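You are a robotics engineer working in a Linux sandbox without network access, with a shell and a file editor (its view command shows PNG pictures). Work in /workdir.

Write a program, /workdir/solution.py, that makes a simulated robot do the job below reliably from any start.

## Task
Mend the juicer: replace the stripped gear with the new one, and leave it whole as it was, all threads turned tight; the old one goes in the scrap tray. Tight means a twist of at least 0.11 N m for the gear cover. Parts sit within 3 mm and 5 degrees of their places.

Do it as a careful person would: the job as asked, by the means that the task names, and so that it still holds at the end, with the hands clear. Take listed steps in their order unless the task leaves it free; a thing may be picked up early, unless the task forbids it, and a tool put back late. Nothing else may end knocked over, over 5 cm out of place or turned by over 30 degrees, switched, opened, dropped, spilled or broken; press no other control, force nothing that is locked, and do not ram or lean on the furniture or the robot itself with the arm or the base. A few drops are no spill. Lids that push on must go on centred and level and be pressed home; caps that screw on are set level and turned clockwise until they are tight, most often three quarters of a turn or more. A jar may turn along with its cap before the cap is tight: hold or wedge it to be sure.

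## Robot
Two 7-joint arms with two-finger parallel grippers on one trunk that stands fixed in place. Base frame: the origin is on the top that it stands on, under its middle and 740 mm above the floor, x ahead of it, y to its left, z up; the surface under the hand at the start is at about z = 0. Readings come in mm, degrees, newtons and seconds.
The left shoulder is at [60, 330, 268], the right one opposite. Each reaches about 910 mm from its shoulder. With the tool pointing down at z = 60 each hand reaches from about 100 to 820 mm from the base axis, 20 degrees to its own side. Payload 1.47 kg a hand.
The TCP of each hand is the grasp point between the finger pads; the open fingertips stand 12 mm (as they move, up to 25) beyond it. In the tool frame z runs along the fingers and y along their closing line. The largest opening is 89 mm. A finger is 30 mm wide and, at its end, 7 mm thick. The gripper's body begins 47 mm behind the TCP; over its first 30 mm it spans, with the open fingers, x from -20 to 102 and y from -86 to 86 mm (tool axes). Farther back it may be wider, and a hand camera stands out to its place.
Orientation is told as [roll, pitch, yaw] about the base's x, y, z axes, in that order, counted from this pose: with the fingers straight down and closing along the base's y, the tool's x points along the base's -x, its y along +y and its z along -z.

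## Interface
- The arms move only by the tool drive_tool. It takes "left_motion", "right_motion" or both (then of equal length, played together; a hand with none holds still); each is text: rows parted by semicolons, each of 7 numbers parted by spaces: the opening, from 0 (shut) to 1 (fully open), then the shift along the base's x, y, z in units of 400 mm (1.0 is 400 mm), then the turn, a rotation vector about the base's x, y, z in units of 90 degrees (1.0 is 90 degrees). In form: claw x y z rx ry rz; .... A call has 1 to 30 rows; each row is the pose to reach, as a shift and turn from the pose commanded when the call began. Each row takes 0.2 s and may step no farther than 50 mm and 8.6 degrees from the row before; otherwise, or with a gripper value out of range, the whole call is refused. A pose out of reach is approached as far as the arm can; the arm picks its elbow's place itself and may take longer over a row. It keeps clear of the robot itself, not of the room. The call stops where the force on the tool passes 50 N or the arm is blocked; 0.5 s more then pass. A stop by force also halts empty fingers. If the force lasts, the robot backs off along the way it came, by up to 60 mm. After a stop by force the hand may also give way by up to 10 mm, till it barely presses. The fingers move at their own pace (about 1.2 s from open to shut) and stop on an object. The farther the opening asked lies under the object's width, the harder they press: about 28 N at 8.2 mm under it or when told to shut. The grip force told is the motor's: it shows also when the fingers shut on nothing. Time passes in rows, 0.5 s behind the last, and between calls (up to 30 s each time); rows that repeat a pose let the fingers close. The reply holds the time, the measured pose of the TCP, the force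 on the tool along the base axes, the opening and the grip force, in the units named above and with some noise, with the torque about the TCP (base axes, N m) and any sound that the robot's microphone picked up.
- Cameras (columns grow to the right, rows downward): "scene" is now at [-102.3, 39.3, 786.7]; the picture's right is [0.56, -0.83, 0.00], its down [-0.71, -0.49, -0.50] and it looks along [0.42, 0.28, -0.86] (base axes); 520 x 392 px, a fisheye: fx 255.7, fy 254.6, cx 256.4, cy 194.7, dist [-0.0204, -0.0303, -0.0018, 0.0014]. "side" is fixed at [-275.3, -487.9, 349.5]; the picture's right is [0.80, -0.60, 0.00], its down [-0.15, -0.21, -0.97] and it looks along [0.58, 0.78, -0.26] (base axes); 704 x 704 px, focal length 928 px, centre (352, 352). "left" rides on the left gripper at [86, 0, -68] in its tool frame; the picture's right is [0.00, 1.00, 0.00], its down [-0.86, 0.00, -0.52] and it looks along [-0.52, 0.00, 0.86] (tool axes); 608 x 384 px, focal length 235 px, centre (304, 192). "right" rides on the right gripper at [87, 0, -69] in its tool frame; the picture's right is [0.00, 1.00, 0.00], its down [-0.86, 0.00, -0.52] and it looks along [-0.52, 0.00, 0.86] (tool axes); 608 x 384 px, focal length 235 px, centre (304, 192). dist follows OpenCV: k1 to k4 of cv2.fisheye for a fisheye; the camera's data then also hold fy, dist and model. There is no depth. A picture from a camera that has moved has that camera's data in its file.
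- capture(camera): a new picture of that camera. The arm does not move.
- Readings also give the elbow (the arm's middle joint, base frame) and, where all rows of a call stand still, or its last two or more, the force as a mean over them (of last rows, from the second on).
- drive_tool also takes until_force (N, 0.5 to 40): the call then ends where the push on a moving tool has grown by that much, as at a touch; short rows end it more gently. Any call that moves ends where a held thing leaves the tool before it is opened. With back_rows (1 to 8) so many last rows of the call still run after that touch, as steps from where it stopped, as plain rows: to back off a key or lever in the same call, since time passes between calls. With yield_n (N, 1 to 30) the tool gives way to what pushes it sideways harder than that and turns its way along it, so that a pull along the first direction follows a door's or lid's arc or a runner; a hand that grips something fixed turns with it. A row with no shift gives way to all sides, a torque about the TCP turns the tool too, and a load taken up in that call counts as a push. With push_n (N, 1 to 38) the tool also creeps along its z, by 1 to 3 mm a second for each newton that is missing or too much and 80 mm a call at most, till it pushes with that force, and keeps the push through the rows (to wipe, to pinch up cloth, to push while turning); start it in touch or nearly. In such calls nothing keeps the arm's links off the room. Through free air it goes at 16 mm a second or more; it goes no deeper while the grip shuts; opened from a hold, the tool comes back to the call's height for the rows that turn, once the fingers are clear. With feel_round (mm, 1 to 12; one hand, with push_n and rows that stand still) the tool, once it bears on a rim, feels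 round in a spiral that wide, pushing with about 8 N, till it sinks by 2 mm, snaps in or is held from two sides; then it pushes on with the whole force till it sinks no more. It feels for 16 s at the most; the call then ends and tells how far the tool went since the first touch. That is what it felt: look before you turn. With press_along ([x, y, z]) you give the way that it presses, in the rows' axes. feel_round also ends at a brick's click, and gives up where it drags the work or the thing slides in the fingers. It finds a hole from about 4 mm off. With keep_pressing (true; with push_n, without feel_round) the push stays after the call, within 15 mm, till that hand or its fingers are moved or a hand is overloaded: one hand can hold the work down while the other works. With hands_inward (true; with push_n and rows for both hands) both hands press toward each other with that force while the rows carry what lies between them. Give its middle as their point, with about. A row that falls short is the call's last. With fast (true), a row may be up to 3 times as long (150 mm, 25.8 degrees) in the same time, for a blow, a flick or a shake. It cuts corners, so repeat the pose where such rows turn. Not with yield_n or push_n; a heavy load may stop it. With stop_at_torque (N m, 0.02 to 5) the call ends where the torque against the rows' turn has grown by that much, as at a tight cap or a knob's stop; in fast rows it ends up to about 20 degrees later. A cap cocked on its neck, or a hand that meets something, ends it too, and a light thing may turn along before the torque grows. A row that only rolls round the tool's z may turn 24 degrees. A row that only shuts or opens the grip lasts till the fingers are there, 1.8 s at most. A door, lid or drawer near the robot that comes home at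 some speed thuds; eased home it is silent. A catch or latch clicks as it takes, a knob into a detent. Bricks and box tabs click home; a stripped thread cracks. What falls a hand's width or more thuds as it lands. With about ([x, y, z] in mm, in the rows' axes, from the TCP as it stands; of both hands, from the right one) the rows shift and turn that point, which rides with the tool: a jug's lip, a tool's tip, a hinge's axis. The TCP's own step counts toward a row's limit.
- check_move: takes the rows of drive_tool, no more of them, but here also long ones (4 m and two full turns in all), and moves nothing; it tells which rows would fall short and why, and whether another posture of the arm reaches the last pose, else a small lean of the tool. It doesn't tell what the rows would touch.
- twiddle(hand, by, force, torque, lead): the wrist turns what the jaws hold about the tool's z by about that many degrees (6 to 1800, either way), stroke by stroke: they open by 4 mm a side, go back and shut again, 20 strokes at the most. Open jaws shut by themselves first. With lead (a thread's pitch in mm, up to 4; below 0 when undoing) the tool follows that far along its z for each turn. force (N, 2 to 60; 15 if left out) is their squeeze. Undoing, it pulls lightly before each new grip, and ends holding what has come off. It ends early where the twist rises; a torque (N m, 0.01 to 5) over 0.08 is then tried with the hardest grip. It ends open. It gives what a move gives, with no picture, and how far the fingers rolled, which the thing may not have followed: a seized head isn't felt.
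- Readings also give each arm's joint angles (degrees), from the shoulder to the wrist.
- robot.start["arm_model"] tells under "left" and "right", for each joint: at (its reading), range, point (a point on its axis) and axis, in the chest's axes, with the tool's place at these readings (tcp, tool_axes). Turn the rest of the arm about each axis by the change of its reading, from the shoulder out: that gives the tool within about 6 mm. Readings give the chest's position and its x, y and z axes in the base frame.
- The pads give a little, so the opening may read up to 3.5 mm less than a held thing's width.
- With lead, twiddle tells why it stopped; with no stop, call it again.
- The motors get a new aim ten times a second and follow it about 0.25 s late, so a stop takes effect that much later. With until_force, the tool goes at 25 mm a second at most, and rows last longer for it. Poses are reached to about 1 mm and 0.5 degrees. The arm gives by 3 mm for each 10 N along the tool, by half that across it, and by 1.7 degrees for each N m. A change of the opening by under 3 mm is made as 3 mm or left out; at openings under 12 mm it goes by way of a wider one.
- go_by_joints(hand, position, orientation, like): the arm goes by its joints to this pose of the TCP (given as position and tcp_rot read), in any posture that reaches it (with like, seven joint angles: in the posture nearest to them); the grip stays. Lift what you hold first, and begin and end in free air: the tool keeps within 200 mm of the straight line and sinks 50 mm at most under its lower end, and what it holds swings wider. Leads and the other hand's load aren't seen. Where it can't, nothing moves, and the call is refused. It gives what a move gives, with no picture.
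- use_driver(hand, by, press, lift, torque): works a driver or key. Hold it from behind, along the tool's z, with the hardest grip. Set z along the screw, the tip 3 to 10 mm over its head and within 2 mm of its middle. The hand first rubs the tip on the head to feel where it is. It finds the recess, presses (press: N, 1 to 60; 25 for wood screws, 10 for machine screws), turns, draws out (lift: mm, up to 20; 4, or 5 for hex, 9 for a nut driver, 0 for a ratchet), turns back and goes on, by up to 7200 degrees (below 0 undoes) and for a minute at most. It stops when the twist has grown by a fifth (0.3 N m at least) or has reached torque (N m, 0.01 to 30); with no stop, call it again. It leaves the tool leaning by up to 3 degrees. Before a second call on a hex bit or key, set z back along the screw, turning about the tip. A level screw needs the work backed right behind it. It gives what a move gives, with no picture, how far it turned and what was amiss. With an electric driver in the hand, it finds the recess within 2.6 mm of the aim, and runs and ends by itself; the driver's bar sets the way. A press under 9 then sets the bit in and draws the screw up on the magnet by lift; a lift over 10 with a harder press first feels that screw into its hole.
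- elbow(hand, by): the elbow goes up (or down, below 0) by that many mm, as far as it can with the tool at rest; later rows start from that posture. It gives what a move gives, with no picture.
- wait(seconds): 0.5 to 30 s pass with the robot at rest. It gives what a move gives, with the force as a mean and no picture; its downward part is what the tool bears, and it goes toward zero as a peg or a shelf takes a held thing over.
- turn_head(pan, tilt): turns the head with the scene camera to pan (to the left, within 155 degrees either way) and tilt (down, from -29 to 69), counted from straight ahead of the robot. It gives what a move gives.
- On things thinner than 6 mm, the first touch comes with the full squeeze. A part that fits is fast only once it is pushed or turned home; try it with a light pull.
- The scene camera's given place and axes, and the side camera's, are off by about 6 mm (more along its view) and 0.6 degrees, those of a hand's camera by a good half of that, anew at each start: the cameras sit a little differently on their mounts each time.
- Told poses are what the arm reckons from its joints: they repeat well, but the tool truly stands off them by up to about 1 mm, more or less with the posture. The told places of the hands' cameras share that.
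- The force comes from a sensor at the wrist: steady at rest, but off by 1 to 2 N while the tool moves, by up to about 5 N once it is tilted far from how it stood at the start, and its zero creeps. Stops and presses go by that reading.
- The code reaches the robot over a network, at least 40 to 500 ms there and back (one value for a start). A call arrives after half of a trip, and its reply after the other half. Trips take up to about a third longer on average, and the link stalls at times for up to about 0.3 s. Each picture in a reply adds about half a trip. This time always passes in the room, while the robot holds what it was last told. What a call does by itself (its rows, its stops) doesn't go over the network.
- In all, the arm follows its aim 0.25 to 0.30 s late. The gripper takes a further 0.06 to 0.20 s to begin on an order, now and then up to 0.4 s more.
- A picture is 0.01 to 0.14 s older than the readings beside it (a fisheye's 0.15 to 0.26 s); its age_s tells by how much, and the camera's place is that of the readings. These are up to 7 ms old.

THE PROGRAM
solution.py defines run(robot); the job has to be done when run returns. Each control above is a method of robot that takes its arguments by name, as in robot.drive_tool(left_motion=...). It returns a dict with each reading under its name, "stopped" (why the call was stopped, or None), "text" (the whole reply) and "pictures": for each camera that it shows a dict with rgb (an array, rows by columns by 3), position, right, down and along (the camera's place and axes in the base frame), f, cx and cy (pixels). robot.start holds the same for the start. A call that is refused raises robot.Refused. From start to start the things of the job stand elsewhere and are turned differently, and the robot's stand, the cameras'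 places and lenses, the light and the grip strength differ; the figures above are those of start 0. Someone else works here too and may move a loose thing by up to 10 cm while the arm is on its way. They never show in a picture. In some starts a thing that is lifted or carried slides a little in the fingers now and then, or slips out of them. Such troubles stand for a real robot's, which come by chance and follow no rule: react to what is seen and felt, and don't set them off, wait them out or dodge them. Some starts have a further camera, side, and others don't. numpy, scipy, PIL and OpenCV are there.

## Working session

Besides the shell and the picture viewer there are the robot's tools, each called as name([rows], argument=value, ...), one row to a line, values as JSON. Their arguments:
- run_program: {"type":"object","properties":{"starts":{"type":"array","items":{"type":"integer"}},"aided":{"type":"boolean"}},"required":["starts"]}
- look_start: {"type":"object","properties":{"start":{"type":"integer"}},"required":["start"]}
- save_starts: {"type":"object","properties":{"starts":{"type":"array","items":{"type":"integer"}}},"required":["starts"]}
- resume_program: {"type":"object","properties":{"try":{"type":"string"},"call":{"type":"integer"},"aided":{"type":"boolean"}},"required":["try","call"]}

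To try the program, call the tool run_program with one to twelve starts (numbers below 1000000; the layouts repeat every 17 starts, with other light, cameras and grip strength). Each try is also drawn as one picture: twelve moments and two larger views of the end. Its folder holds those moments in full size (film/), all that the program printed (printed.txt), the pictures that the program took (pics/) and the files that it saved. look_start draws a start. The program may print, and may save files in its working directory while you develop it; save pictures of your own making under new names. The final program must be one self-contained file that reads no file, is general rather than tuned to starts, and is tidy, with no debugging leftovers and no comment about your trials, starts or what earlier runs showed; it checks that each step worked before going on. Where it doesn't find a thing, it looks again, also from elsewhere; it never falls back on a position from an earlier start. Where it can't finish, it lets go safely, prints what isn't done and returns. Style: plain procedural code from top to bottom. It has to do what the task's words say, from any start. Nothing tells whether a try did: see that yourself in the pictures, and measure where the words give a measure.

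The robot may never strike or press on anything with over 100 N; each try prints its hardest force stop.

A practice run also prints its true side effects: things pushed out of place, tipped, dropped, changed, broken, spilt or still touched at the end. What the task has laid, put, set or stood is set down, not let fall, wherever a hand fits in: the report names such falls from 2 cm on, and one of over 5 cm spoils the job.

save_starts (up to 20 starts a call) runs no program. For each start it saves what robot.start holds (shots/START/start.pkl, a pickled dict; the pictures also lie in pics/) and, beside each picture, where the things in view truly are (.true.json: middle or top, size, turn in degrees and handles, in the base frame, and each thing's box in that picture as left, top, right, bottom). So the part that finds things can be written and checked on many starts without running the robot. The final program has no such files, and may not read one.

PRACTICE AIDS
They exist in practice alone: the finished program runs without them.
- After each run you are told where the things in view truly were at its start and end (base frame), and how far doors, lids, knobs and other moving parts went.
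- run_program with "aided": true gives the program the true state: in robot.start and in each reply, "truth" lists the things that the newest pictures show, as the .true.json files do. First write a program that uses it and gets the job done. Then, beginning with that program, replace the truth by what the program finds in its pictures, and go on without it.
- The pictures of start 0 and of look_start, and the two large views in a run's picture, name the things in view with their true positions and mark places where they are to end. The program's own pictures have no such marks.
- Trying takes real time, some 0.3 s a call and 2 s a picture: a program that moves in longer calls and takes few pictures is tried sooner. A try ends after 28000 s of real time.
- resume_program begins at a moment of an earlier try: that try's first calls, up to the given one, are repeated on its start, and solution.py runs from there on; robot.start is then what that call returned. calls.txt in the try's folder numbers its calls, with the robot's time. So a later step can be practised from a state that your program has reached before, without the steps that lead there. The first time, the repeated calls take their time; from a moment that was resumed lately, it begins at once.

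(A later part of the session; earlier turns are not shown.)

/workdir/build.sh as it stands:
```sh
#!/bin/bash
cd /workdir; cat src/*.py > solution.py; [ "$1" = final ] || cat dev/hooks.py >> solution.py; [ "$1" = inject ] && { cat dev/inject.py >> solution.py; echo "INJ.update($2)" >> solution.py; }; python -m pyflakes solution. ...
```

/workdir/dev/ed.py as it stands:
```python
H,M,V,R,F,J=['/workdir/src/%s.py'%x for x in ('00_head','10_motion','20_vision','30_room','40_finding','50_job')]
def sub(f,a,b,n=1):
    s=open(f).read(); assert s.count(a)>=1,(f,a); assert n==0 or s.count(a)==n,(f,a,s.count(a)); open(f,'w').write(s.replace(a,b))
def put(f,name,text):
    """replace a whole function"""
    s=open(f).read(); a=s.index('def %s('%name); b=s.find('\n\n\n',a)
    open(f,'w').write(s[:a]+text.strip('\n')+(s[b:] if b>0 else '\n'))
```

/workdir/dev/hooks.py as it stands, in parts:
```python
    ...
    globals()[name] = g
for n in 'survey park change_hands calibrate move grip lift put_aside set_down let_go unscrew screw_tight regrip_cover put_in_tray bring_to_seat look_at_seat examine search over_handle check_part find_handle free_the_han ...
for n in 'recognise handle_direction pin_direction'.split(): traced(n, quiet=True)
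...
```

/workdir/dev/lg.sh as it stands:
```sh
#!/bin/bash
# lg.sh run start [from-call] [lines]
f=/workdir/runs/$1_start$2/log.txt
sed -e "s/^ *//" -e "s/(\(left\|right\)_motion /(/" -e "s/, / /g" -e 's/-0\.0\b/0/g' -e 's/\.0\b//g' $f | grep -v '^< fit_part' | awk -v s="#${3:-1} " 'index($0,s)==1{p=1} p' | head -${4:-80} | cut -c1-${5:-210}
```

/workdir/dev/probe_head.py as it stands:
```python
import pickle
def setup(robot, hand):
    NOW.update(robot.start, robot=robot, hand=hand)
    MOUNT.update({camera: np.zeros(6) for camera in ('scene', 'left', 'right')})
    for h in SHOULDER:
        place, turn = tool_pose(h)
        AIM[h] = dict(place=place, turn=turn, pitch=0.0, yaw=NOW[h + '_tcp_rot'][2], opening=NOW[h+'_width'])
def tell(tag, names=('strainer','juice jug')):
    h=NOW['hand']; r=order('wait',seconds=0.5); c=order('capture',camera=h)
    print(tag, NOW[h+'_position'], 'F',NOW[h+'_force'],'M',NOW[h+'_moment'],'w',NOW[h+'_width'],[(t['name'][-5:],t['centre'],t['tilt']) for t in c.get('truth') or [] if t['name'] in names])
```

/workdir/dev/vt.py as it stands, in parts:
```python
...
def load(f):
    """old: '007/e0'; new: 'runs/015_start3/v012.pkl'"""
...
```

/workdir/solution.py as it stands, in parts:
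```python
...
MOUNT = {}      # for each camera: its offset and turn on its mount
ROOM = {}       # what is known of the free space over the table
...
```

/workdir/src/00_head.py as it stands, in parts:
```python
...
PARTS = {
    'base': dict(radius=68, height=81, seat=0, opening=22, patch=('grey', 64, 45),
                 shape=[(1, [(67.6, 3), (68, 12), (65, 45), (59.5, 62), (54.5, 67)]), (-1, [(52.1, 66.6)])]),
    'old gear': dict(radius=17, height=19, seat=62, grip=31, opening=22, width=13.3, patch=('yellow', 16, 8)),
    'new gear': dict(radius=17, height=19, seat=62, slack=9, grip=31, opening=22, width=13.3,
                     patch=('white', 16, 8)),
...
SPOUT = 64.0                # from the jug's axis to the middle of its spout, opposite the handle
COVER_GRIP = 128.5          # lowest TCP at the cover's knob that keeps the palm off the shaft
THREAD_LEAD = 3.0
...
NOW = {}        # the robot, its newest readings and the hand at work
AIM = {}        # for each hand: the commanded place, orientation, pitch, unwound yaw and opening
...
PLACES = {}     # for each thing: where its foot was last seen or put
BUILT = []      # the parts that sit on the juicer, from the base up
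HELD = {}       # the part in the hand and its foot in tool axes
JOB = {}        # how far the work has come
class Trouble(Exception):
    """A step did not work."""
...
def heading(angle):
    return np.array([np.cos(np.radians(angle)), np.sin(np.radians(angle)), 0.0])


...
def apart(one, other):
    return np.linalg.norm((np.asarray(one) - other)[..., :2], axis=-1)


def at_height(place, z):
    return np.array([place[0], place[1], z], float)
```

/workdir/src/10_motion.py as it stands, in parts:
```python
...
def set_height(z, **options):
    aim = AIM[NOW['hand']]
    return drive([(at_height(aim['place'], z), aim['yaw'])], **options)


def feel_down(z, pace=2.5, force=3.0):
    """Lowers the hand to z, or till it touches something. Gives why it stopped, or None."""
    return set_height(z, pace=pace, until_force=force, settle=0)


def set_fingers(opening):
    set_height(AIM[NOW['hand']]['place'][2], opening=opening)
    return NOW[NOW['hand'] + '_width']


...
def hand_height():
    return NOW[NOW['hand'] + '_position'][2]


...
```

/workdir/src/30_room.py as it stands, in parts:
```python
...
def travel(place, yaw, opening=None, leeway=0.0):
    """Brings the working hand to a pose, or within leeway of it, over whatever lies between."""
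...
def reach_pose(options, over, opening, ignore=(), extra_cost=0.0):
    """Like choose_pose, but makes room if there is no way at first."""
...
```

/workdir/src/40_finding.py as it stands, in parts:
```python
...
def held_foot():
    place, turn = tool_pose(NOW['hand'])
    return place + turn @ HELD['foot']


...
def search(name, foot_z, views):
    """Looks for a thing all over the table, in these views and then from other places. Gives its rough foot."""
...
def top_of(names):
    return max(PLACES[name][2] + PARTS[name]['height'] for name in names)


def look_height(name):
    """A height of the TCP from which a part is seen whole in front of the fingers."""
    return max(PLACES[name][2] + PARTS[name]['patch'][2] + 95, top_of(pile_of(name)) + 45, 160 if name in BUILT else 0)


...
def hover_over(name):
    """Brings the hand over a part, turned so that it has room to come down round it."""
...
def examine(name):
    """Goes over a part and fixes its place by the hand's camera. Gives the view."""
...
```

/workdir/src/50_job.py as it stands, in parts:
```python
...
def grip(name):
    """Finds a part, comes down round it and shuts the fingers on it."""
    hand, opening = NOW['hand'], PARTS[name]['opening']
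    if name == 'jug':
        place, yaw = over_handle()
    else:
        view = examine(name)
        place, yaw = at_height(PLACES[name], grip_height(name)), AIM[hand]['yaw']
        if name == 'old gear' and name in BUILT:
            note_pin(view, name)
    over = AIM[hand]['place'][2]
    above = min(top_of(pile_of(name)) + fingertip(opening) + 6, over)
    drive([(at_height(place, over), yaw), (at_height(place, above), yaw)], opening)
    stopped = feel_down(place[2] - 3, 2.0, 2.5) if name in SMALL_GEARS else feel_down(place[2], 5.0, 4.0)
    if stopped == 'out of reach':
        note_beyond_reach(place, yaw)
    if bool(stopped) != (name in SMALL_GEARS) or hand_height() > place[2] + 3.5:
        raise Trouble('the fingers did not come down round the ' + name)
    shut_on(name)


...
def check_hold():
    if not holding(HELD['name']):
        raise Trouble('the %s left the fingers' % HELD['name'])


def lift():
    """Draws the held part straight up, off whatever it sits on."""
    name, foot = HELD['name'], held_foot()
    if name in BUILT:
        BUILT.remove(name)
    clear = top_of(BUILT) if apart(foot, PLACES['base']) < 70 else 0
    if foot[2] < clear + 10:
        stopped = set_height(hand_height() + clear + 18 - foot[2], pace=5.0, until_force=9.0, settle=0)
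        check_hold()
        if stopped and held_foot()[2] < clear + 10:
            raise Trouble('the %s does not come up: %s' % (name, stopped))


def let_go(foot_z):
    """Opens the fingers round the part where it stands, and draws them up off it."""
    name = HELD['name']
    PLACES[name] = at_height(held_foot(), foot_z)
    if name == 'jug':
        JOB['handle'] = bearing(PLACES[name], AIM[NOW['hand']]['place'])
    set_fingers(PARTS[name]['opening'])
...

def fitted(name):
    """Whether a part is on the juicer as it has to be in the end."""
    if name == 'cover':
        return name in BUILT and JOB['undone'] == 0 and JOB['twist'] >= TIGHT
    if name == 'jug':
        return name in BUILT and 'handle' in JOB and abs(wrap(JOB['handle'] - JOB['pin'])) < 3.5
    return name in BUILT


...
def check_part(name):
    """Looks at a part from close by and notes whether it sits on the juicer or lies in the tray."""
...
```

```bash
cd /workdir && python - <<'E'
import json,glob
f=sorted(glob.glob('shots/0/pics/*scene.true.json')+glob.glob('start0/pics/*scene.true.json')+glob.glob('shots/0/*true.json'))
print(f)
d=json.load(open(f[0]))
for t in (d if isinstance(d,list) else d.get('things',d)):
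    print(t)
E
dev/lg.sh 046 141 36 40
```

```text
['shots/0/pics/000_scene.true.json']
{'name': 'juicer base', 'centre': [310.0, 192.0, 40.0], 'size': [136.0, 136.0, 80.0], 'yaw': -115.0, 'tilt': 0, 'foot_top_z': [0.0, 81.0], 'box': [265, 185, 303, 214]}
{'name': 'new gear', 'centre': [165.0, 159.0, 10.0], 'size': [33.0, 33.0, 19.0], 'yaw': -47.0, 'tilt': 0, 'foot_top_z': [0.0, 19.0], 'box': [263, 229, 274, 240]}
{'name': 'juice jug', 'centre': [306.0, 182.0, 115.0], 'size': [178.0, 122.0, 52.0], 'yaw': -115.0, 'tilt': 0, 'foot_top_z': [89.0, 141.0], 'box': [268, 179, 307, 206]}
{'name': 'strainer', 'centre': [310.0, 192.0, 147.0], 'size': [123.0, 123.0, 28.0], 'yaw': -115.0, 'tilt': 0, 'foot_top_z': [133.0, 161.0], 'box': [267, 156, 309, 193]}
{'name': 'juicing cone', 'centre': [310.0, 192.0, 165.0], 'size': [54.0, 54.0, 52.0], 'yaw': -115.0, 'tilt': 0, 'foot_top_z': [139.0, 191.0], 'box': [279, 164, 298, 184]}
{'name': 'gear cover', 'centre': [310.0, 192.0, 87.0], 'size': [118.0, 118.0, 49.0], 'yaw': -115.0, 'tilt': 0, 'foot_top_z': [62.0, 111.0], 'box': [268, 182, 302, 204]}
{'name': 'press scrap', 'top': [185.0, -50.0, 4.0], 'size': [114.0, 84.0], 'yaw': -90.0}
{'name': 'juicer leaflet', 'centre': [464.0, 534.0, 133.0], 'size': [420.0, 193.0, 265.0], 'yaw': -85.0, 'tilt': 0, 'foot_top_z': [0.0, 265.0], 'box': [211, 77, 291, 167]}
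{'name': 'scrap tray', 'centre': [185.0, -50.0, 13.0], 'size': [120.0, 90.0, 25.0], 'yaw': -90.0, 'tilt': 0, 'foot_top_z': [0.0, 25.0], 'box': [305, 240, 351, 284]}
{'name': 'ring gear', 'centre': [220.0, -200.0, 29.0], 'size': [53.0, 53.0, 29.0], 'yaw': -90.0, 'tilt': 0, 'foot_top_z': [14.0, 43.0], 'box': [362, 263, 382, 283]}
#36 t54 drive ((2)) [409.4 -34.7 113] [0 0.1 0] F [-0.2 -0.2 0.1] M [0.03 -0.03 0] w 70.6 J7 -132 
#37 capture v010
< recognise cone [410.1 -34.9 0] = [410.7 -35 0] err [-0.3 -1]
< examine cone = {..} 
> move jug table
> grip jug
> over_handle 
#38 check_move every row is in reach
GAP 199 over_handle 
#39 check_move every row is in reach
#40 t58.4 drive ((16)) [345.7 -146.4 250] [-0.2 -0.1 76.8] F [-0.4 -0.5 0.1] M [0.07 -0.07 0.01] w 35.6 J7 -42.7 
#41 capture v011
T drive gear [335 -194 122] tilt 0 yaw 77 footz 70 
< recognise jug [334.2 -195.2 89] = [334.3 -195 89] err [-0.7 -1]
< handle_direction [334.3 -195 89] = 76.14 
< over_handle  = ([354.9 -111.5 134] 76.15) 
#42 t60.4 drive ((5)) [355.5 -111.2 203.7] [-0.2 -0.2 76.1] F [-0.4 -0.1 0.3] M [0 -0.05 0] w 35.6 J7 -46.4 
#43 t64 drive ((15) (until_force 4.00)) [355.2 -111.7 134.1] [-0.2 -0.2 76.1] F [0 -0.4 0] M [0.05 -0.01 0.01] w 35.6 J7 -46.6 
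#44 t65 drive ((2)) [355.1 -111.7 134] [0.1 0.2 76.1] F [-0.5 -0.1 0.1] M [0.01 -0.03 0.01] w 10.8 J7 -47.1 
> lift 
#45 t69.9 drive ((21) (until_force 9.00)) [355.3 -112.1 237.3] [0.2 0.2 76] F [-0.9 -1.6 -1.4] M [-0.04 0.04 -0.02] w 10.8 J7 -47.3 
T juicer base [338 -186 40] tilt 0 yaw 77 footz 0 moved 9
T drive gear [338 -184 122] tilt 2 yaw 78 footz 69 moved 10
H juice jug in tool [59.1 -1.4 72.5] tilt 22 footz 107
H strainer in tool [81.8 -1.7 47.6] tilt 22 footz 153
T gear cover [338 -186 87] tilt 0 yaw 77 footz 62 moved 9
> put_aside 
#46 check_move every row is in reach
GAP 34 put_aside 
> set_down [520.6 -41.8 45.8] 76.09 0.00
#47 t71.5 drive ((13)) [431.2 -79.4 252] [0.2 0.1 76.1] F [-0.2 -0.1 0.1] M [0.01 -0.03 0] w 0 J7 -56 stopped in row 4 (left hand): the held thing left the tool; the commanded pose is now the measured one
T drive gear [338 -186 122] tilt 0 yaw 78 footz 70 moved 2
H juice jug in tool [115.2 63.9 137.4] tilt 0 footz 89
H strainer in tool [28.9 -34.6 231.9] tilt 3 footz 1
!! Trouble('the hand was stopped on its way: stopped in row 4 (left hand): the held thing left the tool; the commanded pose is now the measured one')
> recover jug
> free_the_hand 
#48 t72.5 drive ((2)) [431.2 -79.3 251.7] [0.2 0.1 76.1] F [-0.3 -0.5 0.1] M [0.06 -0.05 0] w 36 J7 -55.9 
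T strainer [462 -115 14] tilt 0 yaw 96 footz 0 moved 8
#49 t73.6 drive ((2)) [431 -79.1 260.2] [0.1 0.1 76.1] F [-0.3 -0.4 0] M [0.06 -0.04 0.01] w 36 J7 -55.9 
```

```bash
cd /workdir && cat > dev/juglift.py <<'E'
import glob,re,numpy as np,sys
rows=[]
for f in sorted(glob.glob('runs/0[2-9]*_start*/log.txt')):
    L=open(f).read().split('\n'); part=None
    for i,l in enumerate(L):
        s=l.strip()
        if s.startswith('> grip '): part=s[7:].strip()
        if s.startswith('> lift') and part=='jug' and 'until_force' in L[i+1] and L[i+1].strip().startswith('#'):
            def get(l):
                m=re.search(r'\[([^\]]*)\] \[([^\]]*)\] F \[([^\]]*)\] M \[([^\]]*)\] w (\S+)',l)
                return [np.array(eval('['+g+']')) for g in m.groups()] if m else None
            j=i-1
            while j>0 and not (L[j].strip().startswith('#') and 'drive' in L[j]): j-=1
            a,b=get(L[j]),get(L[i+1])
            if not a or not b: continue
            H=[x.strip() for x in L[i+2:i+8] if 'H juice jug' in x]
            H0=[x.strip() for x in L[j:i] if 'H juice jug' in x]
            rows.append((f[5:-8],b[0][2],b[2]-a[2],b[3]-a[3],b[4][0],H[0][20:] if H else '', 'stopped' in L[i+1]))
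print(len(rows))
F=np.array([r[2] for r in rows]); M=np.array([r[3] for r in rows])
print('F',F.mean(0).round(2),F.std(0).round(2),'|M|',np.hypot(M[:,0],M[:,1]).mean().round(3),np.hypot(M[:,0],M[:,1]).std().round(3))
for r in rows:
    t=re.search(r'tilt (\d+)',r[5]); t=int(t.group(1)) if t else 0
    if np.hypot(*r[2][:2])>1.1 or t>3 or r[6] or abs(r[2][2]-F[:,2].mean())>0.9: print(r[0],r[1],r[2].round(1),r[3].round(2),r[4],r[5],r[6])
print('with truth',sum(bool(r[5]) for r in rows))
E
python dev/juglift.py
```

```text
267
F [-0.03  0.03 -1.75] [0.33 0.33 0.37] |M| 0.129 0.048
022_start24 63.0 [ 0.4  0.6 -2.9] [-0.09 -0.02  0.01] 10.8 [75.7 0.5 18.6] tilt 0 footz 17.0 False
022_start28 62.8 [ 0.9  0.3 -2.7] [-0.2   0.08 -0.06] 10.8 [75.0 0.2 18.7] tilt 0 footz 18.0 False
027_start23 62.8 [-0.7  0.2 -3.9] [ 0.16 -0.16 -0.05] 10.9 [73.6 -0.6 19.4] tilt 0 footz 16.0 False
027_start58 63.6 [ 1.1  0.5 -2.6] [-0.13  0.17 -0.02] 10.8 [74.9 -0.4 19.6] tilt 0 footz 18.0 False
029_start76 180.2 [ 0.4  0.1 -0.2] [-0.02  0.06 -0.02] 0.0 [74.7 -0.4 65.5] tilt 0 footz 89.0 True
030_start85 63.7 [ 0.6  1.5 -3.6] [-0.15 -0.02 -0.03] 10.7 [75.0 -1.0 18.4] tilt 0 footz 18.0 False
039_start113 62.4 [ 1.1 -0.1 -3.2] [-0.35  0.   -0.08] 10.9 [75.1 -0.3 18.0] tilt 0 footz 17.0 False
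041_start147 63.5 [ 1.   0.2 -3. ] [-0.28  0.04 -0.08] 10.7 [75.2 1.3 18.8] tilt 0 footz 18.0 False
046_start140 62.4 [ 0.2  0.7 -2.9] [-0.06 -0.09 -0.02] 10.8 [74.2 0.4 18.4] tilt 0 footz 18.0 False
046_start140 62.8 [-1.1 -0.3 -1.3] [-0.03 -0.12  0.  ] 10.8 [72.4 1.2 19.5] tilt 0 footz 17.0 False
046_start140 236.8 [-0.2 -0.8 -1.2] [-0.17  0.02 -0.01] 10.8 [72.1 0.3 25.7] tilt 4 footz 178.0 False
046_start141 237.3 [-0.4 -1.5 -1.5] [-0.05  0.07 -0.03] 10.8 [59.1 -1.4 72.5] tilt 22 footz 107.0 False
with truth 267
```

```bash
cd /workdir && cat dev/slips.py; python dev/slips.py 2>&1 | tail -70 | cut -c1-200
```

```text
import re,glob,sys
for f in sorted(sum([glob.glob('runs/%s/log.txt'%a) for a in sys.argv[1:]],[])):
    L=[l.strip() for l in open(f)]
    for i,l in enumerate(L):
        if l.startswith('#') and 'held thing left' in l:
            mv=[x for x in L[:i] if x.startswith('> move')][-1:]
            prev=[x for x in L[:i] if x.startswith('#') and 'drive' in x][-1]
            pos=lambda x: re.search(r'\)\) \[(.*?)\]',x)[1]
            h=[x for x in L[i+1:i+4] if x.startswith('H')][:1]
            print(f[5:-8].replace('_start','s'),mv[0][7:] if mv else '', '|',pos(prev),'->',pos(l),'row',re.search(r'in row (\d+)',l)[1],'of',re.search(r'motion (\d+)',l)[1],'|',h[0].split('in tool')[1] if h else '', 'thud' if 'thud' in l else '')
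```

```bash
cd /workdir && python dev/slips.py '02[2-9]*' '03*' '04[0136]*' 2>&1 | cut -c1-170 | sort -k2,3 | tail -70; ls -d runs/02[2-9]_* runs/03*_* runs/04[0136]_* | wc -l
```

```text
041s147 cone base | 260.7, 159.8, 46.1 -> 260.0, 152.8, 168.4 row 5 of 12 |  [-14.7 -12.6 142.3] tilt 0 footz 0.0 
022s23 cone table | 309.0, -62.4, 220.5 -> 199.3, -155.1, 172.1 row 7 of 11 |  [10.8 -156.9 146.1] tilt 0 footz 0.0 thud
030s88 cone table | 240.9, 227.6, 219.9 -> 380.1, 160.3, 107.1 row 11 of 13 |  [0.2 1.9 81.1] tilt 0 footz 0.0 thud
039s113 cone table | 181.4, 24.6, 221.1 -> 259.3, 159.8, 141.9 row 9 of 13 |  [9.7 -20.6 115.9] tilt 0 footz 0.0 thud
030s76 cover base | 394.8, -35.0, 82.0 -> 208.6, 236.7, 274.3 row 20 of 24 |  [-24.6 105.8 239.3] tilt 151 footz -22.0 
038s209 cover base | 334.7, 84.0, 63.0 -> 335.2, 83.9, 80.5 row 4 of 4 |  [0.3 5.2 55.5] tilt 0 footz 0.0 
039s120 cover base | 282.5, 180.1, 267.8 -> 283.0, 180.7, 259.2 row 4 of 30 |  [43.5 -102.8 190.0] tilt 138 footz 4.0 
041s127 cover base | 331.0, -19.4, 82.3 -> 251.1, 140.4, 177.5 row 8 of 16 |  [-2.5 25.3 152.5] tilt 0 footz 0.0 
041s135 cover base | 139.7, -79.9, 81.0 -> 139.5, -80.2, 185.3 row 4 of 18 |  [3.3 -4.2 160.3] tilt 0 footz 0.0 
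041s150 cover base | 290.1, 84.8, 80.5 -> 321.0, 60.9, 200.3 row 4 of 13 |  [17.7 14.1 175.3] tilt 0 footz 0.0 
046s140 cover base | 454.7, -49.3, 69.8 -> 442.2, -13.1, 145.3 row 5 of 15 |  [28.6 -28.3 120.4] tilt 0 footz 0.0 
022s26 cover table | 258.1, 269.1, 137.6 -> 258.1, 269.5, 223.1 row 18 of 24 |  [-0.8 -0.6 132.1] tilt 0 footz 67.0 
022s32 cover table | 192.6, 57.9, 138.0 -> 192.2, 57.7, 177.6 row 9 of 24 |  [-0.5 0.4 86.6] tilt 0 footz 67.0 
026s51 cover table | 309.5, 191.9, 257.4 -> 365.6, -50.1, 87.8 row 13 of 13 |  [-1.1 -4.0 62.8] tilt 0 footz 0.0 
028s67 cover table | 133.1, 186.6, 137.5 -> 132.9, 186.4, 256.9 row 24 of 24 |  [-0.6 -0.1 165.9] tilt 0 footz 67.0 
029s76 cover table | 242.7, 287.5, 263.4 -> 242.7, 288.0, 231.9 row 14 of 30 |  [-0.6 -0.3 139.9] tilt 1 footz 66.0 
030s90 cover table | 334.7, -193.7, 256.5 -> 320.5, 85.1, 87.2 row 15 of 15 |  [9.5 18.8 62.2] tilt 0 footz 0.0 
041s127 cover table | 409.4, -50.1, 86.0 -> 409.3, -50.0, 73.9 row 6 of 12 |  [1.9 -7.6 48.9] tilt 0 footz 0.0 
041s150 cover table | 405.0, -52.3, 148.3 -> 405.0, -52.7, 171.9 row 5 of 22 |  [-0.9 -0.3 80.9] tilt 0 footz 67.0 
022s22 jug base | 520.0, -41.4, 63.0 -> 519.7, -41.7, 182.3 row 4 of 12 |  [66.7 1.3 156.2] tilt 0 footz 0.0 
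039s113 jug base | 335.3, -151.0, 62.4 -> 309.8, -136.4, 188.9 row 5 of 13 |  [51.2 19.5 163.1] tilt 0 footz 0.0 
039s114 jug base | 337.7, -101.0, 63.2 -> 330.8, -33.0, 214.3 row 5 of 12 |  [15.0 15.6 188.4] tilt 0 footz 0.0 
046s137 jug base | 468.4, -4.3, 63.4 -> 448.6, 11.4, 180.5 row 5 of 14 |  [33.6 4.5 154.6] tilt 0 footz 0.0 
046s140 jug base | 473.2, 59.4, 62.4 -> 446.7, 65.8, 182.2 row 4 of 13 |  [62.5 20.0 156.6] tilt 0 footz 0.0 
029s76 jug table | 276.4, 208.8, 133.9 -> 276.1, 209.0, 180.2 row 10 of 21 |  [74.7 -0.4 65.5] tilt 0 footz 89.0 
046s141 jug table | 355.3, -112.1, 237.3 -> 431.2, -79.4, 252.0 row 4 of 13 |  [115.2 63.9 137.4] tilt 0 footz 89.0 
027s61 new gear base | 131.7, 217.7, 166.1 -> 234.0, 3.3, 98.9 row 11 of 14 |  [-29.4 -8.2 89.0] tilt 0 footz 0.0 thud
169
```

```bash
cd /workdir && cat src/00_head.py src/10_motion.py src/20_vision.py dev/probe_head.py > solution.py && cat >> solution.py <<'E'
def run(robot):
    setup(robot,'left'); AIM['left']['opening']=0
    names=('strainer','juice jug','juicer base')
    tell('start',names); tell('again',names)
    print(feel_down(134,5.0,4.0)); tell('down',names)
    set_fingers(36); tell('open',names)
    set_height(250,pace=20.0); tell('up',names)
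E
```

```text
(no output)
```

resume_program(try="046_start141", call=45, aided=true)

```text
start 141: the program ran to its end; ended at 83 s after 13 calls; force stops 0; side effects: none; picture: runs/049_start141/film.png
truly, at the start (base frame, mm): juicer base middle [335.0, -194.0, 40.0], turned 77.0 degrees; new gear middle [284.0, -51.0, 10.0], turned 12.0 degrees; juice jug middle [338.0, -184.0, 115.0], turned 77.0 degrees; strainer middle [335.0, -194.0, 147.0], turned 77.0 degrees; juicing cone middle [335.0, -194.0, 165.0], turned 77.0 degrees; gear cover middle [335.0, -194.0, 87.0], turned 77.0 degrees; press scrap top [148.0, -77.0, 4.0], turned -136.0 degrees; juicer leaflet middle [246.0, -584.0, 133.0], turned 124.0 degrees; scrap tray middle [148.0, -77.0, 13.0], turned -136.0 degrees
truly, at the end (base frame, mm): juicer base middle [338.0, -186.0, 40.0], turned 77.0 degrees; new gear middle [284.0, -51.0, 10.0], turned 12.0 degrees; drive gear middle [338.0, -185.0, 122.0], turned 77.0 degrees; juice jug middle [340.0, -177.0, 115.0], turned 76.0 degrees; strainer middle [338.0, -187.0, 147.0], turned 76.0 degrees; juicing cone middle [411.0, -34.0, 26.0], turned 76.0 degrees; gear cover middle [338.0, -186.0, 87.0], turned 77.0 degrees; press scrap top [148.0, -77.0, 4.0], turned -136.0 degrees; scrap tray middle [148.0, -77.0, 13.0], turned -136.0 degrees
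start [355.6, -111.5, 236.9] F [-0.9, -1.6, -1.2] M [-0.05, 0.0, -0.02] w 10.8 [(' base', [338.0, -186.0, 40.0], 0), ('e jug', [342.0, -170.0, 165.0], 22), ('ainer', [336.0, -193.0, 190.0], 22)]
again [355.5, -111.5, 236.7] F [-0.6, -1.3, -1.4] M [-0.07, 0.04, -0.01] w 10.8 [(' base', [338.0, -186.0, 40.0], 0), ('e jug', [342.0, -170.0, 165.0], 22), ('ainer', [336.0, -193.0, 190.0], 22)]
stopped in row 15 (left hand): the force on the tool changed by as much as was asked; the commanded pose now lies on the row's line, as far along as the tool got
down [355.8, -110.7, 174.7] F [0.8, 1.9, 0.2] M [0.04, -0.11, 0.04] w 10.8 [(' base', [338.0, -186.0, 40.0], 0), ('e jug', [339.0, -179.0, 123.0], 6), ('ainer', [336.0, -191.0, 153.0], 6)]
open [355.0, -111.4, 174.8] F [-0.2, -0.2, 0.1] M [0.03, -0.03, 0.0] w 36.0 [(' base', [338.0, -186.0, 40.0], 0), ('e jug', [340.0, -177.0, 115.0], 0), ('ainer', [338.0, -187.0, 147.0], 0)]
up [355.0, -111.5, 250.2] F [-0.2, -0.3, 0.1] M [0.04, -0.03, 0.01] w 36.0 [(' base', [338.0, -186.0, 40.0], 0), ('e jug', [340.0, -177.0, 115.0], 0), ('ainer', [338.0, -187.0, 147.0], 0)]
```

```bash
cd /workdir && grep -n "move \|!!\|recognise jug\|recognise cover\|T strainer" runs/046_start140/log.txt | sed -e 's/  */ /g' | cut -c1-150 | sed -n '18,60p'; dev/lg.sh 046 140 360 22 170
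```

```text
134:> move cover table
137: #59 check_move every row is in reach
141: < recognise cover [311.1 186.3 62.0] = [311.5 186.5 62.0] err [0.5 0.5]
148: #65 check_move every row is in reach
149: #66 check_move every row is in reach
241: #118 check_move every row is in reach
254: #123 check_move every row is in reach
258: < recognise cover [454.9 -49.8 0.0] = [454.9 -49.6 -0.0] err [-0.1 0.4]
260:> move drive gear table
263: #126 check_move every row is in reach
277: #133 check_move every row is in reach
290: #138 check_move every row is in reach
296:> move old gear tray
299: #141 check_move every row is in reach
313: #148 check_move every row is in reach
315: #149 check_move every row is in reach
330: #156 check_move every row is in reach
336:> move new gear base
339: #159 check_move every row is in reach
352: #166 check_move every row is in reach
355: #167 check_move every row is in reach
371: #174 check_move every row is in reach
378:> move drive gear base
381: #177 check_move every row is in reach
394: #184 check_move every row is in reach
397: #185 check_move every row is in reach
417: #194 check_move every row is in reach
423:> move cover base
426: #197 check_move every row is in reach
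430: < recognise cover [454.9 -49.6 -0.0] = [455.0 -49.5 0.0] err [-0.0 0.5]
439: #204 check_move every row is in reach
442: #205 check_move every row is in reach
446: !! Trouble('the hand was stopped on its way: stopped in row 5 (right hand): the held thing left the tool; the commanded pose is now the measured 
454: < recognise cover [442.6 -13.4 0.0] 220 = [414.0 -41.8 0.0] err [0.0 0.2]
457: #211 check_move every row is in reach
461: < recognise cover [414.0 -41.8 0.0] = [414.2 -41.7 0.0] err [0.2 0.3]
464: #214 check_move every row is in reach
470:> move cover base
473: #217 check_move every row is in reach
477: < recognise cover [414.2 -41.7 0.0] = [414.2 -41.7 0.0] err [0.2 0.3]
486: #224 check_move every row is in reach
489: #225 check_move every row is in reach
503: #231 check_move every row is in reach
#360 t578.4 drive ((4) (until_force 9.00)) [473 59.5 63.6] [0 -0.1 -97.7] F [-0.1 -0.2 -1.8] M [-0.08 0.01 -0.01] w 10.8 J7 -26.9 
H juice jug in tool [72.2 0.3 18.5] tilt 0 footz 18
H strainer in tool [86.3 0.4 -17.6] tilt 6 footz 60
> bring_to_seat 
#361 check_move every row is in reach
GAP 82 bring_to_seat 
#362 t582.1 drive ((13)) [298.7 100.9 250.8] [0 -0.1 -98.2] F [0.1 0 -1.4] M [-0.13 0.01 -0.02] w 10.8 J7 -18.6 
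H juice jug in tool [72 1 18.7] tilt 0 footz 206
H strainer in tool [86.1 1 -17.4] tilt 6 footz 247
#363 t588.9 drive ((30) (until_force 3.00)) [298.8 100.9 177.1] [0 -0.1 -98.2] F [0 0 -1.4] M [-0.12 0.02 -0.01] w 10.8 J7 -16 
H juice jug in tool [72 0.9 19] tilt 0 footz 132
H strainer in tool [86.1 0.9 -17.1] tilt 6 footz 174
#364 t592.5 drive ((20) (until_force 3.00)) [299 102.4 147.3] [0 0.2 -98.2] F [0.5 2.4 -2.5] M [-0.11 -0.01 -0.03] w 10.8 J7 -14.4 
H juice jug in tool [72.4 0.7 18.6] tilt 0 footz 103
H strainer in tool [85.7 0.8 -17.4] tilt 7 footz 144
> let_go 89
#365 t594.3 drive ((2)) [298.9 101.2 148.7] [0 0.2 -98.2] F [-0.3 0 -0.1] M [0.01 -0.05 -0.01] w 36 J7 -14.6 
H juice jug in tool [73.5 0.6 34] tilt 0 footz 89
H strainer in tool [86.8 0.7 -2] tilt 6 footz 131
#366 t596.5 drive ((7)) [298.6 101.9 250.5] [0.1 -0.1 -98.2] F [-0.3 0.1 -0.2] M [-0.01 -0.05 -0.01] w 36 J7 -18.4 
> check_part jug
> examine jug
```

```bash
cd /workdir && cp -r src dev/src_v7_046 && python - <<'E'
exec(open('dev/ed.py').read())
sub(H,"COVER_GRIP = 128.5 ","""STRAINER_WALL = 59.3        # from the jug's axis to the middle of the strainer's wall
STRAINER_GRIP = 81.0        # TCP over the jug's foot at that wall
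STRAINER_TOUCH = 71.5       # TCP over the jug's foot with the fingertips on the strainer's floor
COVER_GRIP = 128.5 """)
put(J,'lift','''
def lift():
    """Draws the held part straight up, off whatever it sits on. A jug that hangs on the shaft is put back."""
    hand, name, foot, height = NOW['hand'], HELD['name'], held_foot(), hand_height()
    seated = name in BUILT
    if seated:
        BUILT.remove(name)
    clear = top_of(BUILT) if apart(foot, PLACES['base']) < 70 else 0
    if foot[2] < clear + 10:
        stopped = set_height(height + clear + 18 - foot[2], pace=5.0, until_force=9.0, settle=0)
        check_hold()
        if seated and name == 'jug' and apart(NOW[hand + '_force'], HELD['no load']) > 1.0:
            feel_down(height, 5.0, 4.0)
            BUILT.append(name)
            let_go(PARTS[name]['seat'])
            raise Trouble('the jug hangs on the shaft')
        if stopped and held_foot()[2] < clear + 10:
            raise Trouble('the %s does not come up: %s' % (name, stopped))
''')
sub(J,'''def fitted(name):''','''def strainer_askew():
    """Feels for the strainer's floor on both sides of the shaft. Tells whether it stands too high."""
    foot = PLACES['jug']
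    hover_over('jug')
    set_height(foot[2] + STRAINER_TOUCH + 25, pace=20.0, settle=0)
    feel_down(foot[2] + STRAINER_TOUCH - 5)
    askew = hand_height() > foot[2] + STRAINER_TOUCH + 3
    set_height(look_height('jug'), pace=20.0)
    return askew


def reseat_strainer(side):
    """Lifts the strainer a little by its wall, on about this side, and lowers it into the jug again."""
    foot, height = PLACES['jug'], PLACES['jug'][2] + STRAINER_GRIP
    poses = [(at_height(foot + STRAINER_WALL * heading(side + turn), height), side + turn + across)
             for turn in (0, 30, -30, 60, -60) for across in (90, -90)]
    place, yaw = reach_pose(poses, look_height('jug'), 24, BUILT, np.arange(len(poses)) // 2 * 3.0)
    travel(place + [0, 0, 50], yaw, 24)
    feel_down(height)
    if 2 < set_fingers(0) < 9:
        set_height(height + 14, pace=4.0, until_force=6.0)
        feel_down(height - 10)
    set_fingers(24)
    set_height(look_height('jug'), pace=20.0)


def level_strainer():
    """Makes sure that the strainer sits level in the jug on the juicer."""
    for side in (0, 180, 90, 270):
        examine('jug')
        if not strainer_askew():
            return
        reseat_strainer(JOB['pin'] + side)
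    raise Trouble('the strainer sits askew')


def fitted(name):''')
sub(J,'''    view = examine(name)
    if name == 'old gear':
        JOB['scrapped']''','''    if name == BUILT[-1] == 'jug':
        level_strainer()
    view = examine(name)
    if name == 'old gear':
        JOB['scrapped']''')
E
sed -n 80,200p dev/hooks.py; grep -n "capture" runs/046_start140/log.txt | sed -e 's/  */ /g' | awk -F'#' '$2+0>345 && $2+0<375'; ls dev/part.sh; cat dev/part.sh
```

```text
def choose_pose(options, over, opening, ignore=(), extra_cost=0.0):
    pose = _choose(options, over, opening, ignore, extra_cost)
    if pose is not None:
        dlog('   ' * DEV['depth'] + 'GAP %.0f %s' % (hand_clearance(pose[0], np.array(pose[1]), opening, ignore), DEV['stack'][-1][:22]))
    return pose
749: #346 capture v049
754: #349 capture v050
761: #352 capture v051
771: #356 capture v052
804: #369 capture v053
812: #372 capture v054
dev/part.sh
#!/bin/bash
# part.sh run start "move label" from to
f=/workdir/runs/$1_start$2/log.txt; n=$(grep -n "^> move $3" $f | head -1 | cut -d: -f1)
tail -n +$n $f | sed -e "s/^ *//" -e "s/(\(left\|right\)_motion /(/" -e "s/, / /g" -e 's/stop_at_torque/sat/' -e 's/ drive//' | grep -v "^H\|check_move\|^[<>G]" | sed -n ${4:-1},${5:-40}p | cut -c1-${6:-150}
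```

```bash
cd /workdir && cat > dev/resume.py <<'E'


# ================= resume with saved state =================
RES = {}
def survey():
    d = pickle.load(open('/workdir/runs/%s/%s.pkl' % (RES['run'], RES['v']), 'rb'))
    NOW['hand'] = JOB['main hand'] = d['now']['hand']
    NOW['arm_model'] = None
    MOUNT[d['camera']] = d['mount']; PLACES.update(d['places']); BUILT[:] = d['built']
    JOB.update(pin=d['pin'], handle=d['handle'], **RES.get('job', {}))
    if d['handle'] is None: del JOB['handle']
    ROOM['top'] = pickle.load(open('/workdir/runs/%s/top.pkl' % RES['run'], 'rb'))
    ROOM['known'] = [(PLACES['base'], 85)]
    ROOM['yaws']['base'] = RES.get('yaw', 0.0)
    AIM[NOW['hand']]['opening'] = NOW[NOW['hand'] + '_width']
    for k in ('head pan, tilt',): NOW.setdefault(k, d['now'][k])
    RES['then']()
E
sed -i "s/stand_up set_free measure_held/level_strainer strainer_askew reseat_strainer/" dev/hooks.py
./build.sh && cat dev/resume.py >> solution.py && cat >> solution.py <<'E'
RES.update(run='046_start140', v='v053', job=dict(undone=0.0, twist=0.18, scrapped=True), then=lambda: check_part('jug'))
E
```

```text
1718 solution.py
```

resume_program(try="046_start140", call=366, aided=true)

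```text
start 140: the program ran to its end; ended at 682 s after 49 calls; force stops 0; side effects: none; picture: runs/050_start140/film.png
truly, at the start (base frame, mm): juicer base middle [311.0, 186.0, 40.0], turned -97.0 degrees; new gear middle [144.0, 164.0, 10.0], turned -107.0 degrees; juice jug middle [310.0, 175.0, 115.0], turned -97.0 degrees; strainer middle [311.0, 186.0, 147.0], turned -97.0 degrees; juicing cone middle [311.0, 186.0, 165.0], turned -97.0 degrees; gear cover middle [311.0, 186.0, 87.0], turned -97.0 degrees; press scrap top [185.0, -50.0, 4.0], turned -90.0 degrees; juicer leaflet middle [422.0, 544.0, 133.0], turned -85.0 degrees; scrap tray middle [185.0, -50.0, 13.0], turned -90.0 degrees; ring gear middle [220.0, -200.0, 29.0], turned -90.0 degrees; planet carrier middle [265.0, -260.0, 23.0], turned -90.0 degrees
truly, at the end (base frame, mm): juicer base middle [311.0, 186.0, 40.0], turned -97.0 degrees; new gear middle [307.0, 153.0, 72.0], turned -2.0 degrees; juice jug middle [310.0, 174.0, 115.0], turned -99.0 degrees; strainer middle [311.0, 186.0, 147.0], turned -99.0 degrees; juicing cone middle [312.0, 186.0, 165.0], turned -98.0 degrees; gear cover middle [311.0, 186.0, 87.0], turned -9.0 degrees; stripped gear middle [183.0, -48.0, 13.0], turned -142.0 degrees; press scrap top [185.0, -50.0, 4.0], turned -90.0 degrees; scrap tray middle [185.0, -50.0, 13.0], turned -90.0 degrees; juicer leaflet middle [422.0, 544.0, 133.0], turned -85.0 degrees
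Done. The gear cover took a twist of 0.18 N m.
end 49 calls 6 pics 98 s real; cpu 3
```

```bash
cd /workdir && dev/lg.sh 050 140 1 100 150 | grep -v "check_move\|^GAP" | head -62
```

```text
T juicer base [311 186 40] tilt 0 yaw -97 footz 0 
T new gear [307 153 72] tilt 0 yaw -2 footz 62 
T strainer [312 187 151] tilt 6 yaw -99 footz 131 
T juicing cone [362 29 26] tilt 0 yaw -98 footz 0 
T gear cover [311 186 87] tilt 0 yaw -9 footz 62 
T scrap tray [185 -50 13] tilt 0 yaw -90 footz 0 
#2 t600.8 drive ((16)) [311.9 187.5 249.6] [-0.1 0.1 0] F [-0.2 0.1 -0.2] M [-0.02 -0.03 0] w 36 J7 -103.6 
#3 capture v000
T drive gear [312 186 122] tilt 0 yaw -122 footz 70 
T stripped gear [183 -48 13] tilt 0 yaw -142 footz 4 
< recognise jug [311.3 187.5 89] = [311.5 186.7 89] err [-0.5 -0.3]
< examine jug = {..} 
> strainer_askew 
#5 t603 drive ((2)) [311.8 187.4 249.6] [-0.1 0.1 -0.1] F [-0.1 0 -0.3] M [-0.01 -0.01 0] w 36 J7 -103.6 
#6 t604.6 drive ((4)) [311.3 186.4 185.4] [-0.1 0.1 -0.1] F [0 0 0] M [0 0 -0.01] w 36 J7 -101.9 
#7 t607.3 drive ((12) (until_force 3.00)) [312 186.8 167.5] [-0.1 0.1 -0.1] F [-0.5 -0.6 1.1] M [0.02 -0.05 0] w 36 J7 -101.2 
#8 t609.4 drive ((6)) [312.1 186.8 250] [0 0.1 -0.1] F [-0.2 0.1 -0.3] M [-0.02 -0.03 -0.01] w 36 J7 -103.7 
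< strainer_askew  = True 
> reseat_strainer -98.19
#10 t615.7 drive ((25)) [303.7 132.1 221.9] [0.1 -0.1 -174.2] F [-0.1 0 -0.2] M [-0.02 -0.02 0] w 24 J7 60 
#11 t617 drive ((3)) [303.4 128.3 220.2] [0 -0.2 171.9] F [0 0.1 -0.2] M [-0.01 0 -0.02] w 24 J7 73.3 
#12 t622 drive ((21) (until_force 3.00)) [303.4 127.6 169.9] [0.1 -0.2 171.9] F [0.1 -0.2 0.1] M [0.02 0.01 -0.01] w 24 J7 74.3 
#13 t623.8 drive ((2)) [303.6 128.2 171.4] [-0.5 -0.1 172] F [-0.2 1.9 2.3] M [0.29 0.02 0] w 6.3 J7 74 
#14 t625.7 drive ((5) (until_force 6.00)) [303.5 128.3 183.6] [0.1 0 172] F [0.3 0 -0.8] M [-0.03 0.04 -0.01] w 5.7 J7 74.1 
T strainer [311 186 159] tilt 0 yaw -99 footz 145 moved 8
#15 t627.8 drive ((10) (until_force 3.00)) [303.4 128.3 171.8] [0.1 -0.1 172] F [-0.2 0.5 0.7] M [-0.05 -0.02 -0.01] w 5.7 J7 74.4 
T strainer [311 186 147] tilt 0 yaw -99 footz 133 moved 12
#16 t629.4 drive ((2)) [303.4 128.3 171.8] [0.1 -0.1 171.9] F [-0.2 0.3 0.1] M [-0.04 -0.03 0] w 24 J7 74.4 
#17 t631.2 drive ((5)) [303 128 250.3] [0.1 -0.1 172] F [0.2 0.1 0] M [-0.01 0.02 -0.01] w 24 J7 72.9 
> examine jug
#19 t637.4 drive ((25)) [310.9 181.9 250.3] [0.1 0.1 -13.8] F [0.1 0.2 0.2] M [-0.03 0 -0.01] w 36 J7 -91.7 
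#20 t638.7 drive ((3)) [311.2 186.5 250.2] [0.1 0.1 -0.1] F [-0.1 0.1 0.2] M [-0.02 -0.02 -0.02] w 36 J7 -104.3 
#21 capture v001
< recognise jug [311.5 186.7 89] = [311 186.4 89] err [0 0.4]
< examine jug = {..} 
> strainer_askew 
#23 t640.8 drive ((2)) [311.1 186.5 250.2] [0.1 0.1 -0.1] F [-0.2 -0.2 0.3] M [0.02 -0.04 -0.02] w 36 J7 -104.3 
#24 t642.4 drive ((4)) [310.4 186.3 184.9] [0.1 0.1 -0.1] F [0 0.2 0.1] M [-0.04 -0.01 -0.01] w 36 J7 -102.5 
#25 t645.6 drive ((12) (until_force 3.00)) [310.8 186.4 160.6] [0.1 0.1 -0.1] F [-0.1 0.1 1] M [-0.03 -0.01 -0.01] w 36 J7 -101.6 
#26 t647.6 drive ((6)) [310.5 186.3 250.1] [0.1 0.1 -0.1] F [0.2 0 0.1] M [0 0.02 -0.01] w 36 J7 -104.3 
< strainer_askew  = False 
> examine jug
#28 t649 drive ((2)) [310.7 186.3 249.9] [0.1 0.1 -0.1] F [0.1 0.1 0.3] M [-0.02 0.01 -0.01] w 36 J7 -104.3 
#29 capture v002
< recognise jug [311 186.4 89] = [311 186.5 89] err [0 0.5]
< examine jug = {..} 
< handle_direction [311 186.5 89] = -98.00 
> move cone base
> grip cone
> examine cone
#31 t653 drive ((11)) [364.8 25.2 112.9] [-0.2 0 0] F [-0.1 0 0.2] M [0 -0.02 -0.01] w 69.9 J7 -122.3 
#32 capture v003
< recognise cone [365.1 25.6 0] = [361.1 29.3 0] err [-0.9 0.3]
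< examine cone = {..} 
#33 t655.1 drive ((4)) [361.1 29.3 76.4] [-0.2 0 0] F [-0.2 0.1 0.1] M [-0.01 -0.03 -0.01] w 69.9 J7 -117.6 
#34 t657.9 drive ((10) (until_force 4.00)) [361.6 29.7 28] [-0.2 0 0] F [0.3 0.1 0.3] M [-0.01 0.04 -0.02] w 69.9 J7 -112.4 
#35 t659.7 drive ((2)) [361.4 29.4 28.4] [-0.2 0 0] F [0.1 0.1 0.3] M [-0.01 0.01 -0.01] w 53.1 J7 -112.4 
> lift 
#36 t661.3 drive ((4) (until_force 9.00)) [361.3 29.3 46.5] [-0.2 0 0] F [-0.1 -0.1 -0.3] M [0 -0.02 -0.02] w 53.1 J7 -114.3 
H juicing cone in tool [0.3 -0.3 2.5] tilt 0 footz 18
> bring_to_seat 
> look_at_seat 0.00 234.40
```

```bash
cd /workdir && ./build.sh inject "p=0.7, parts=('jug',), most=1"
```

```text
1748 solution.py
```

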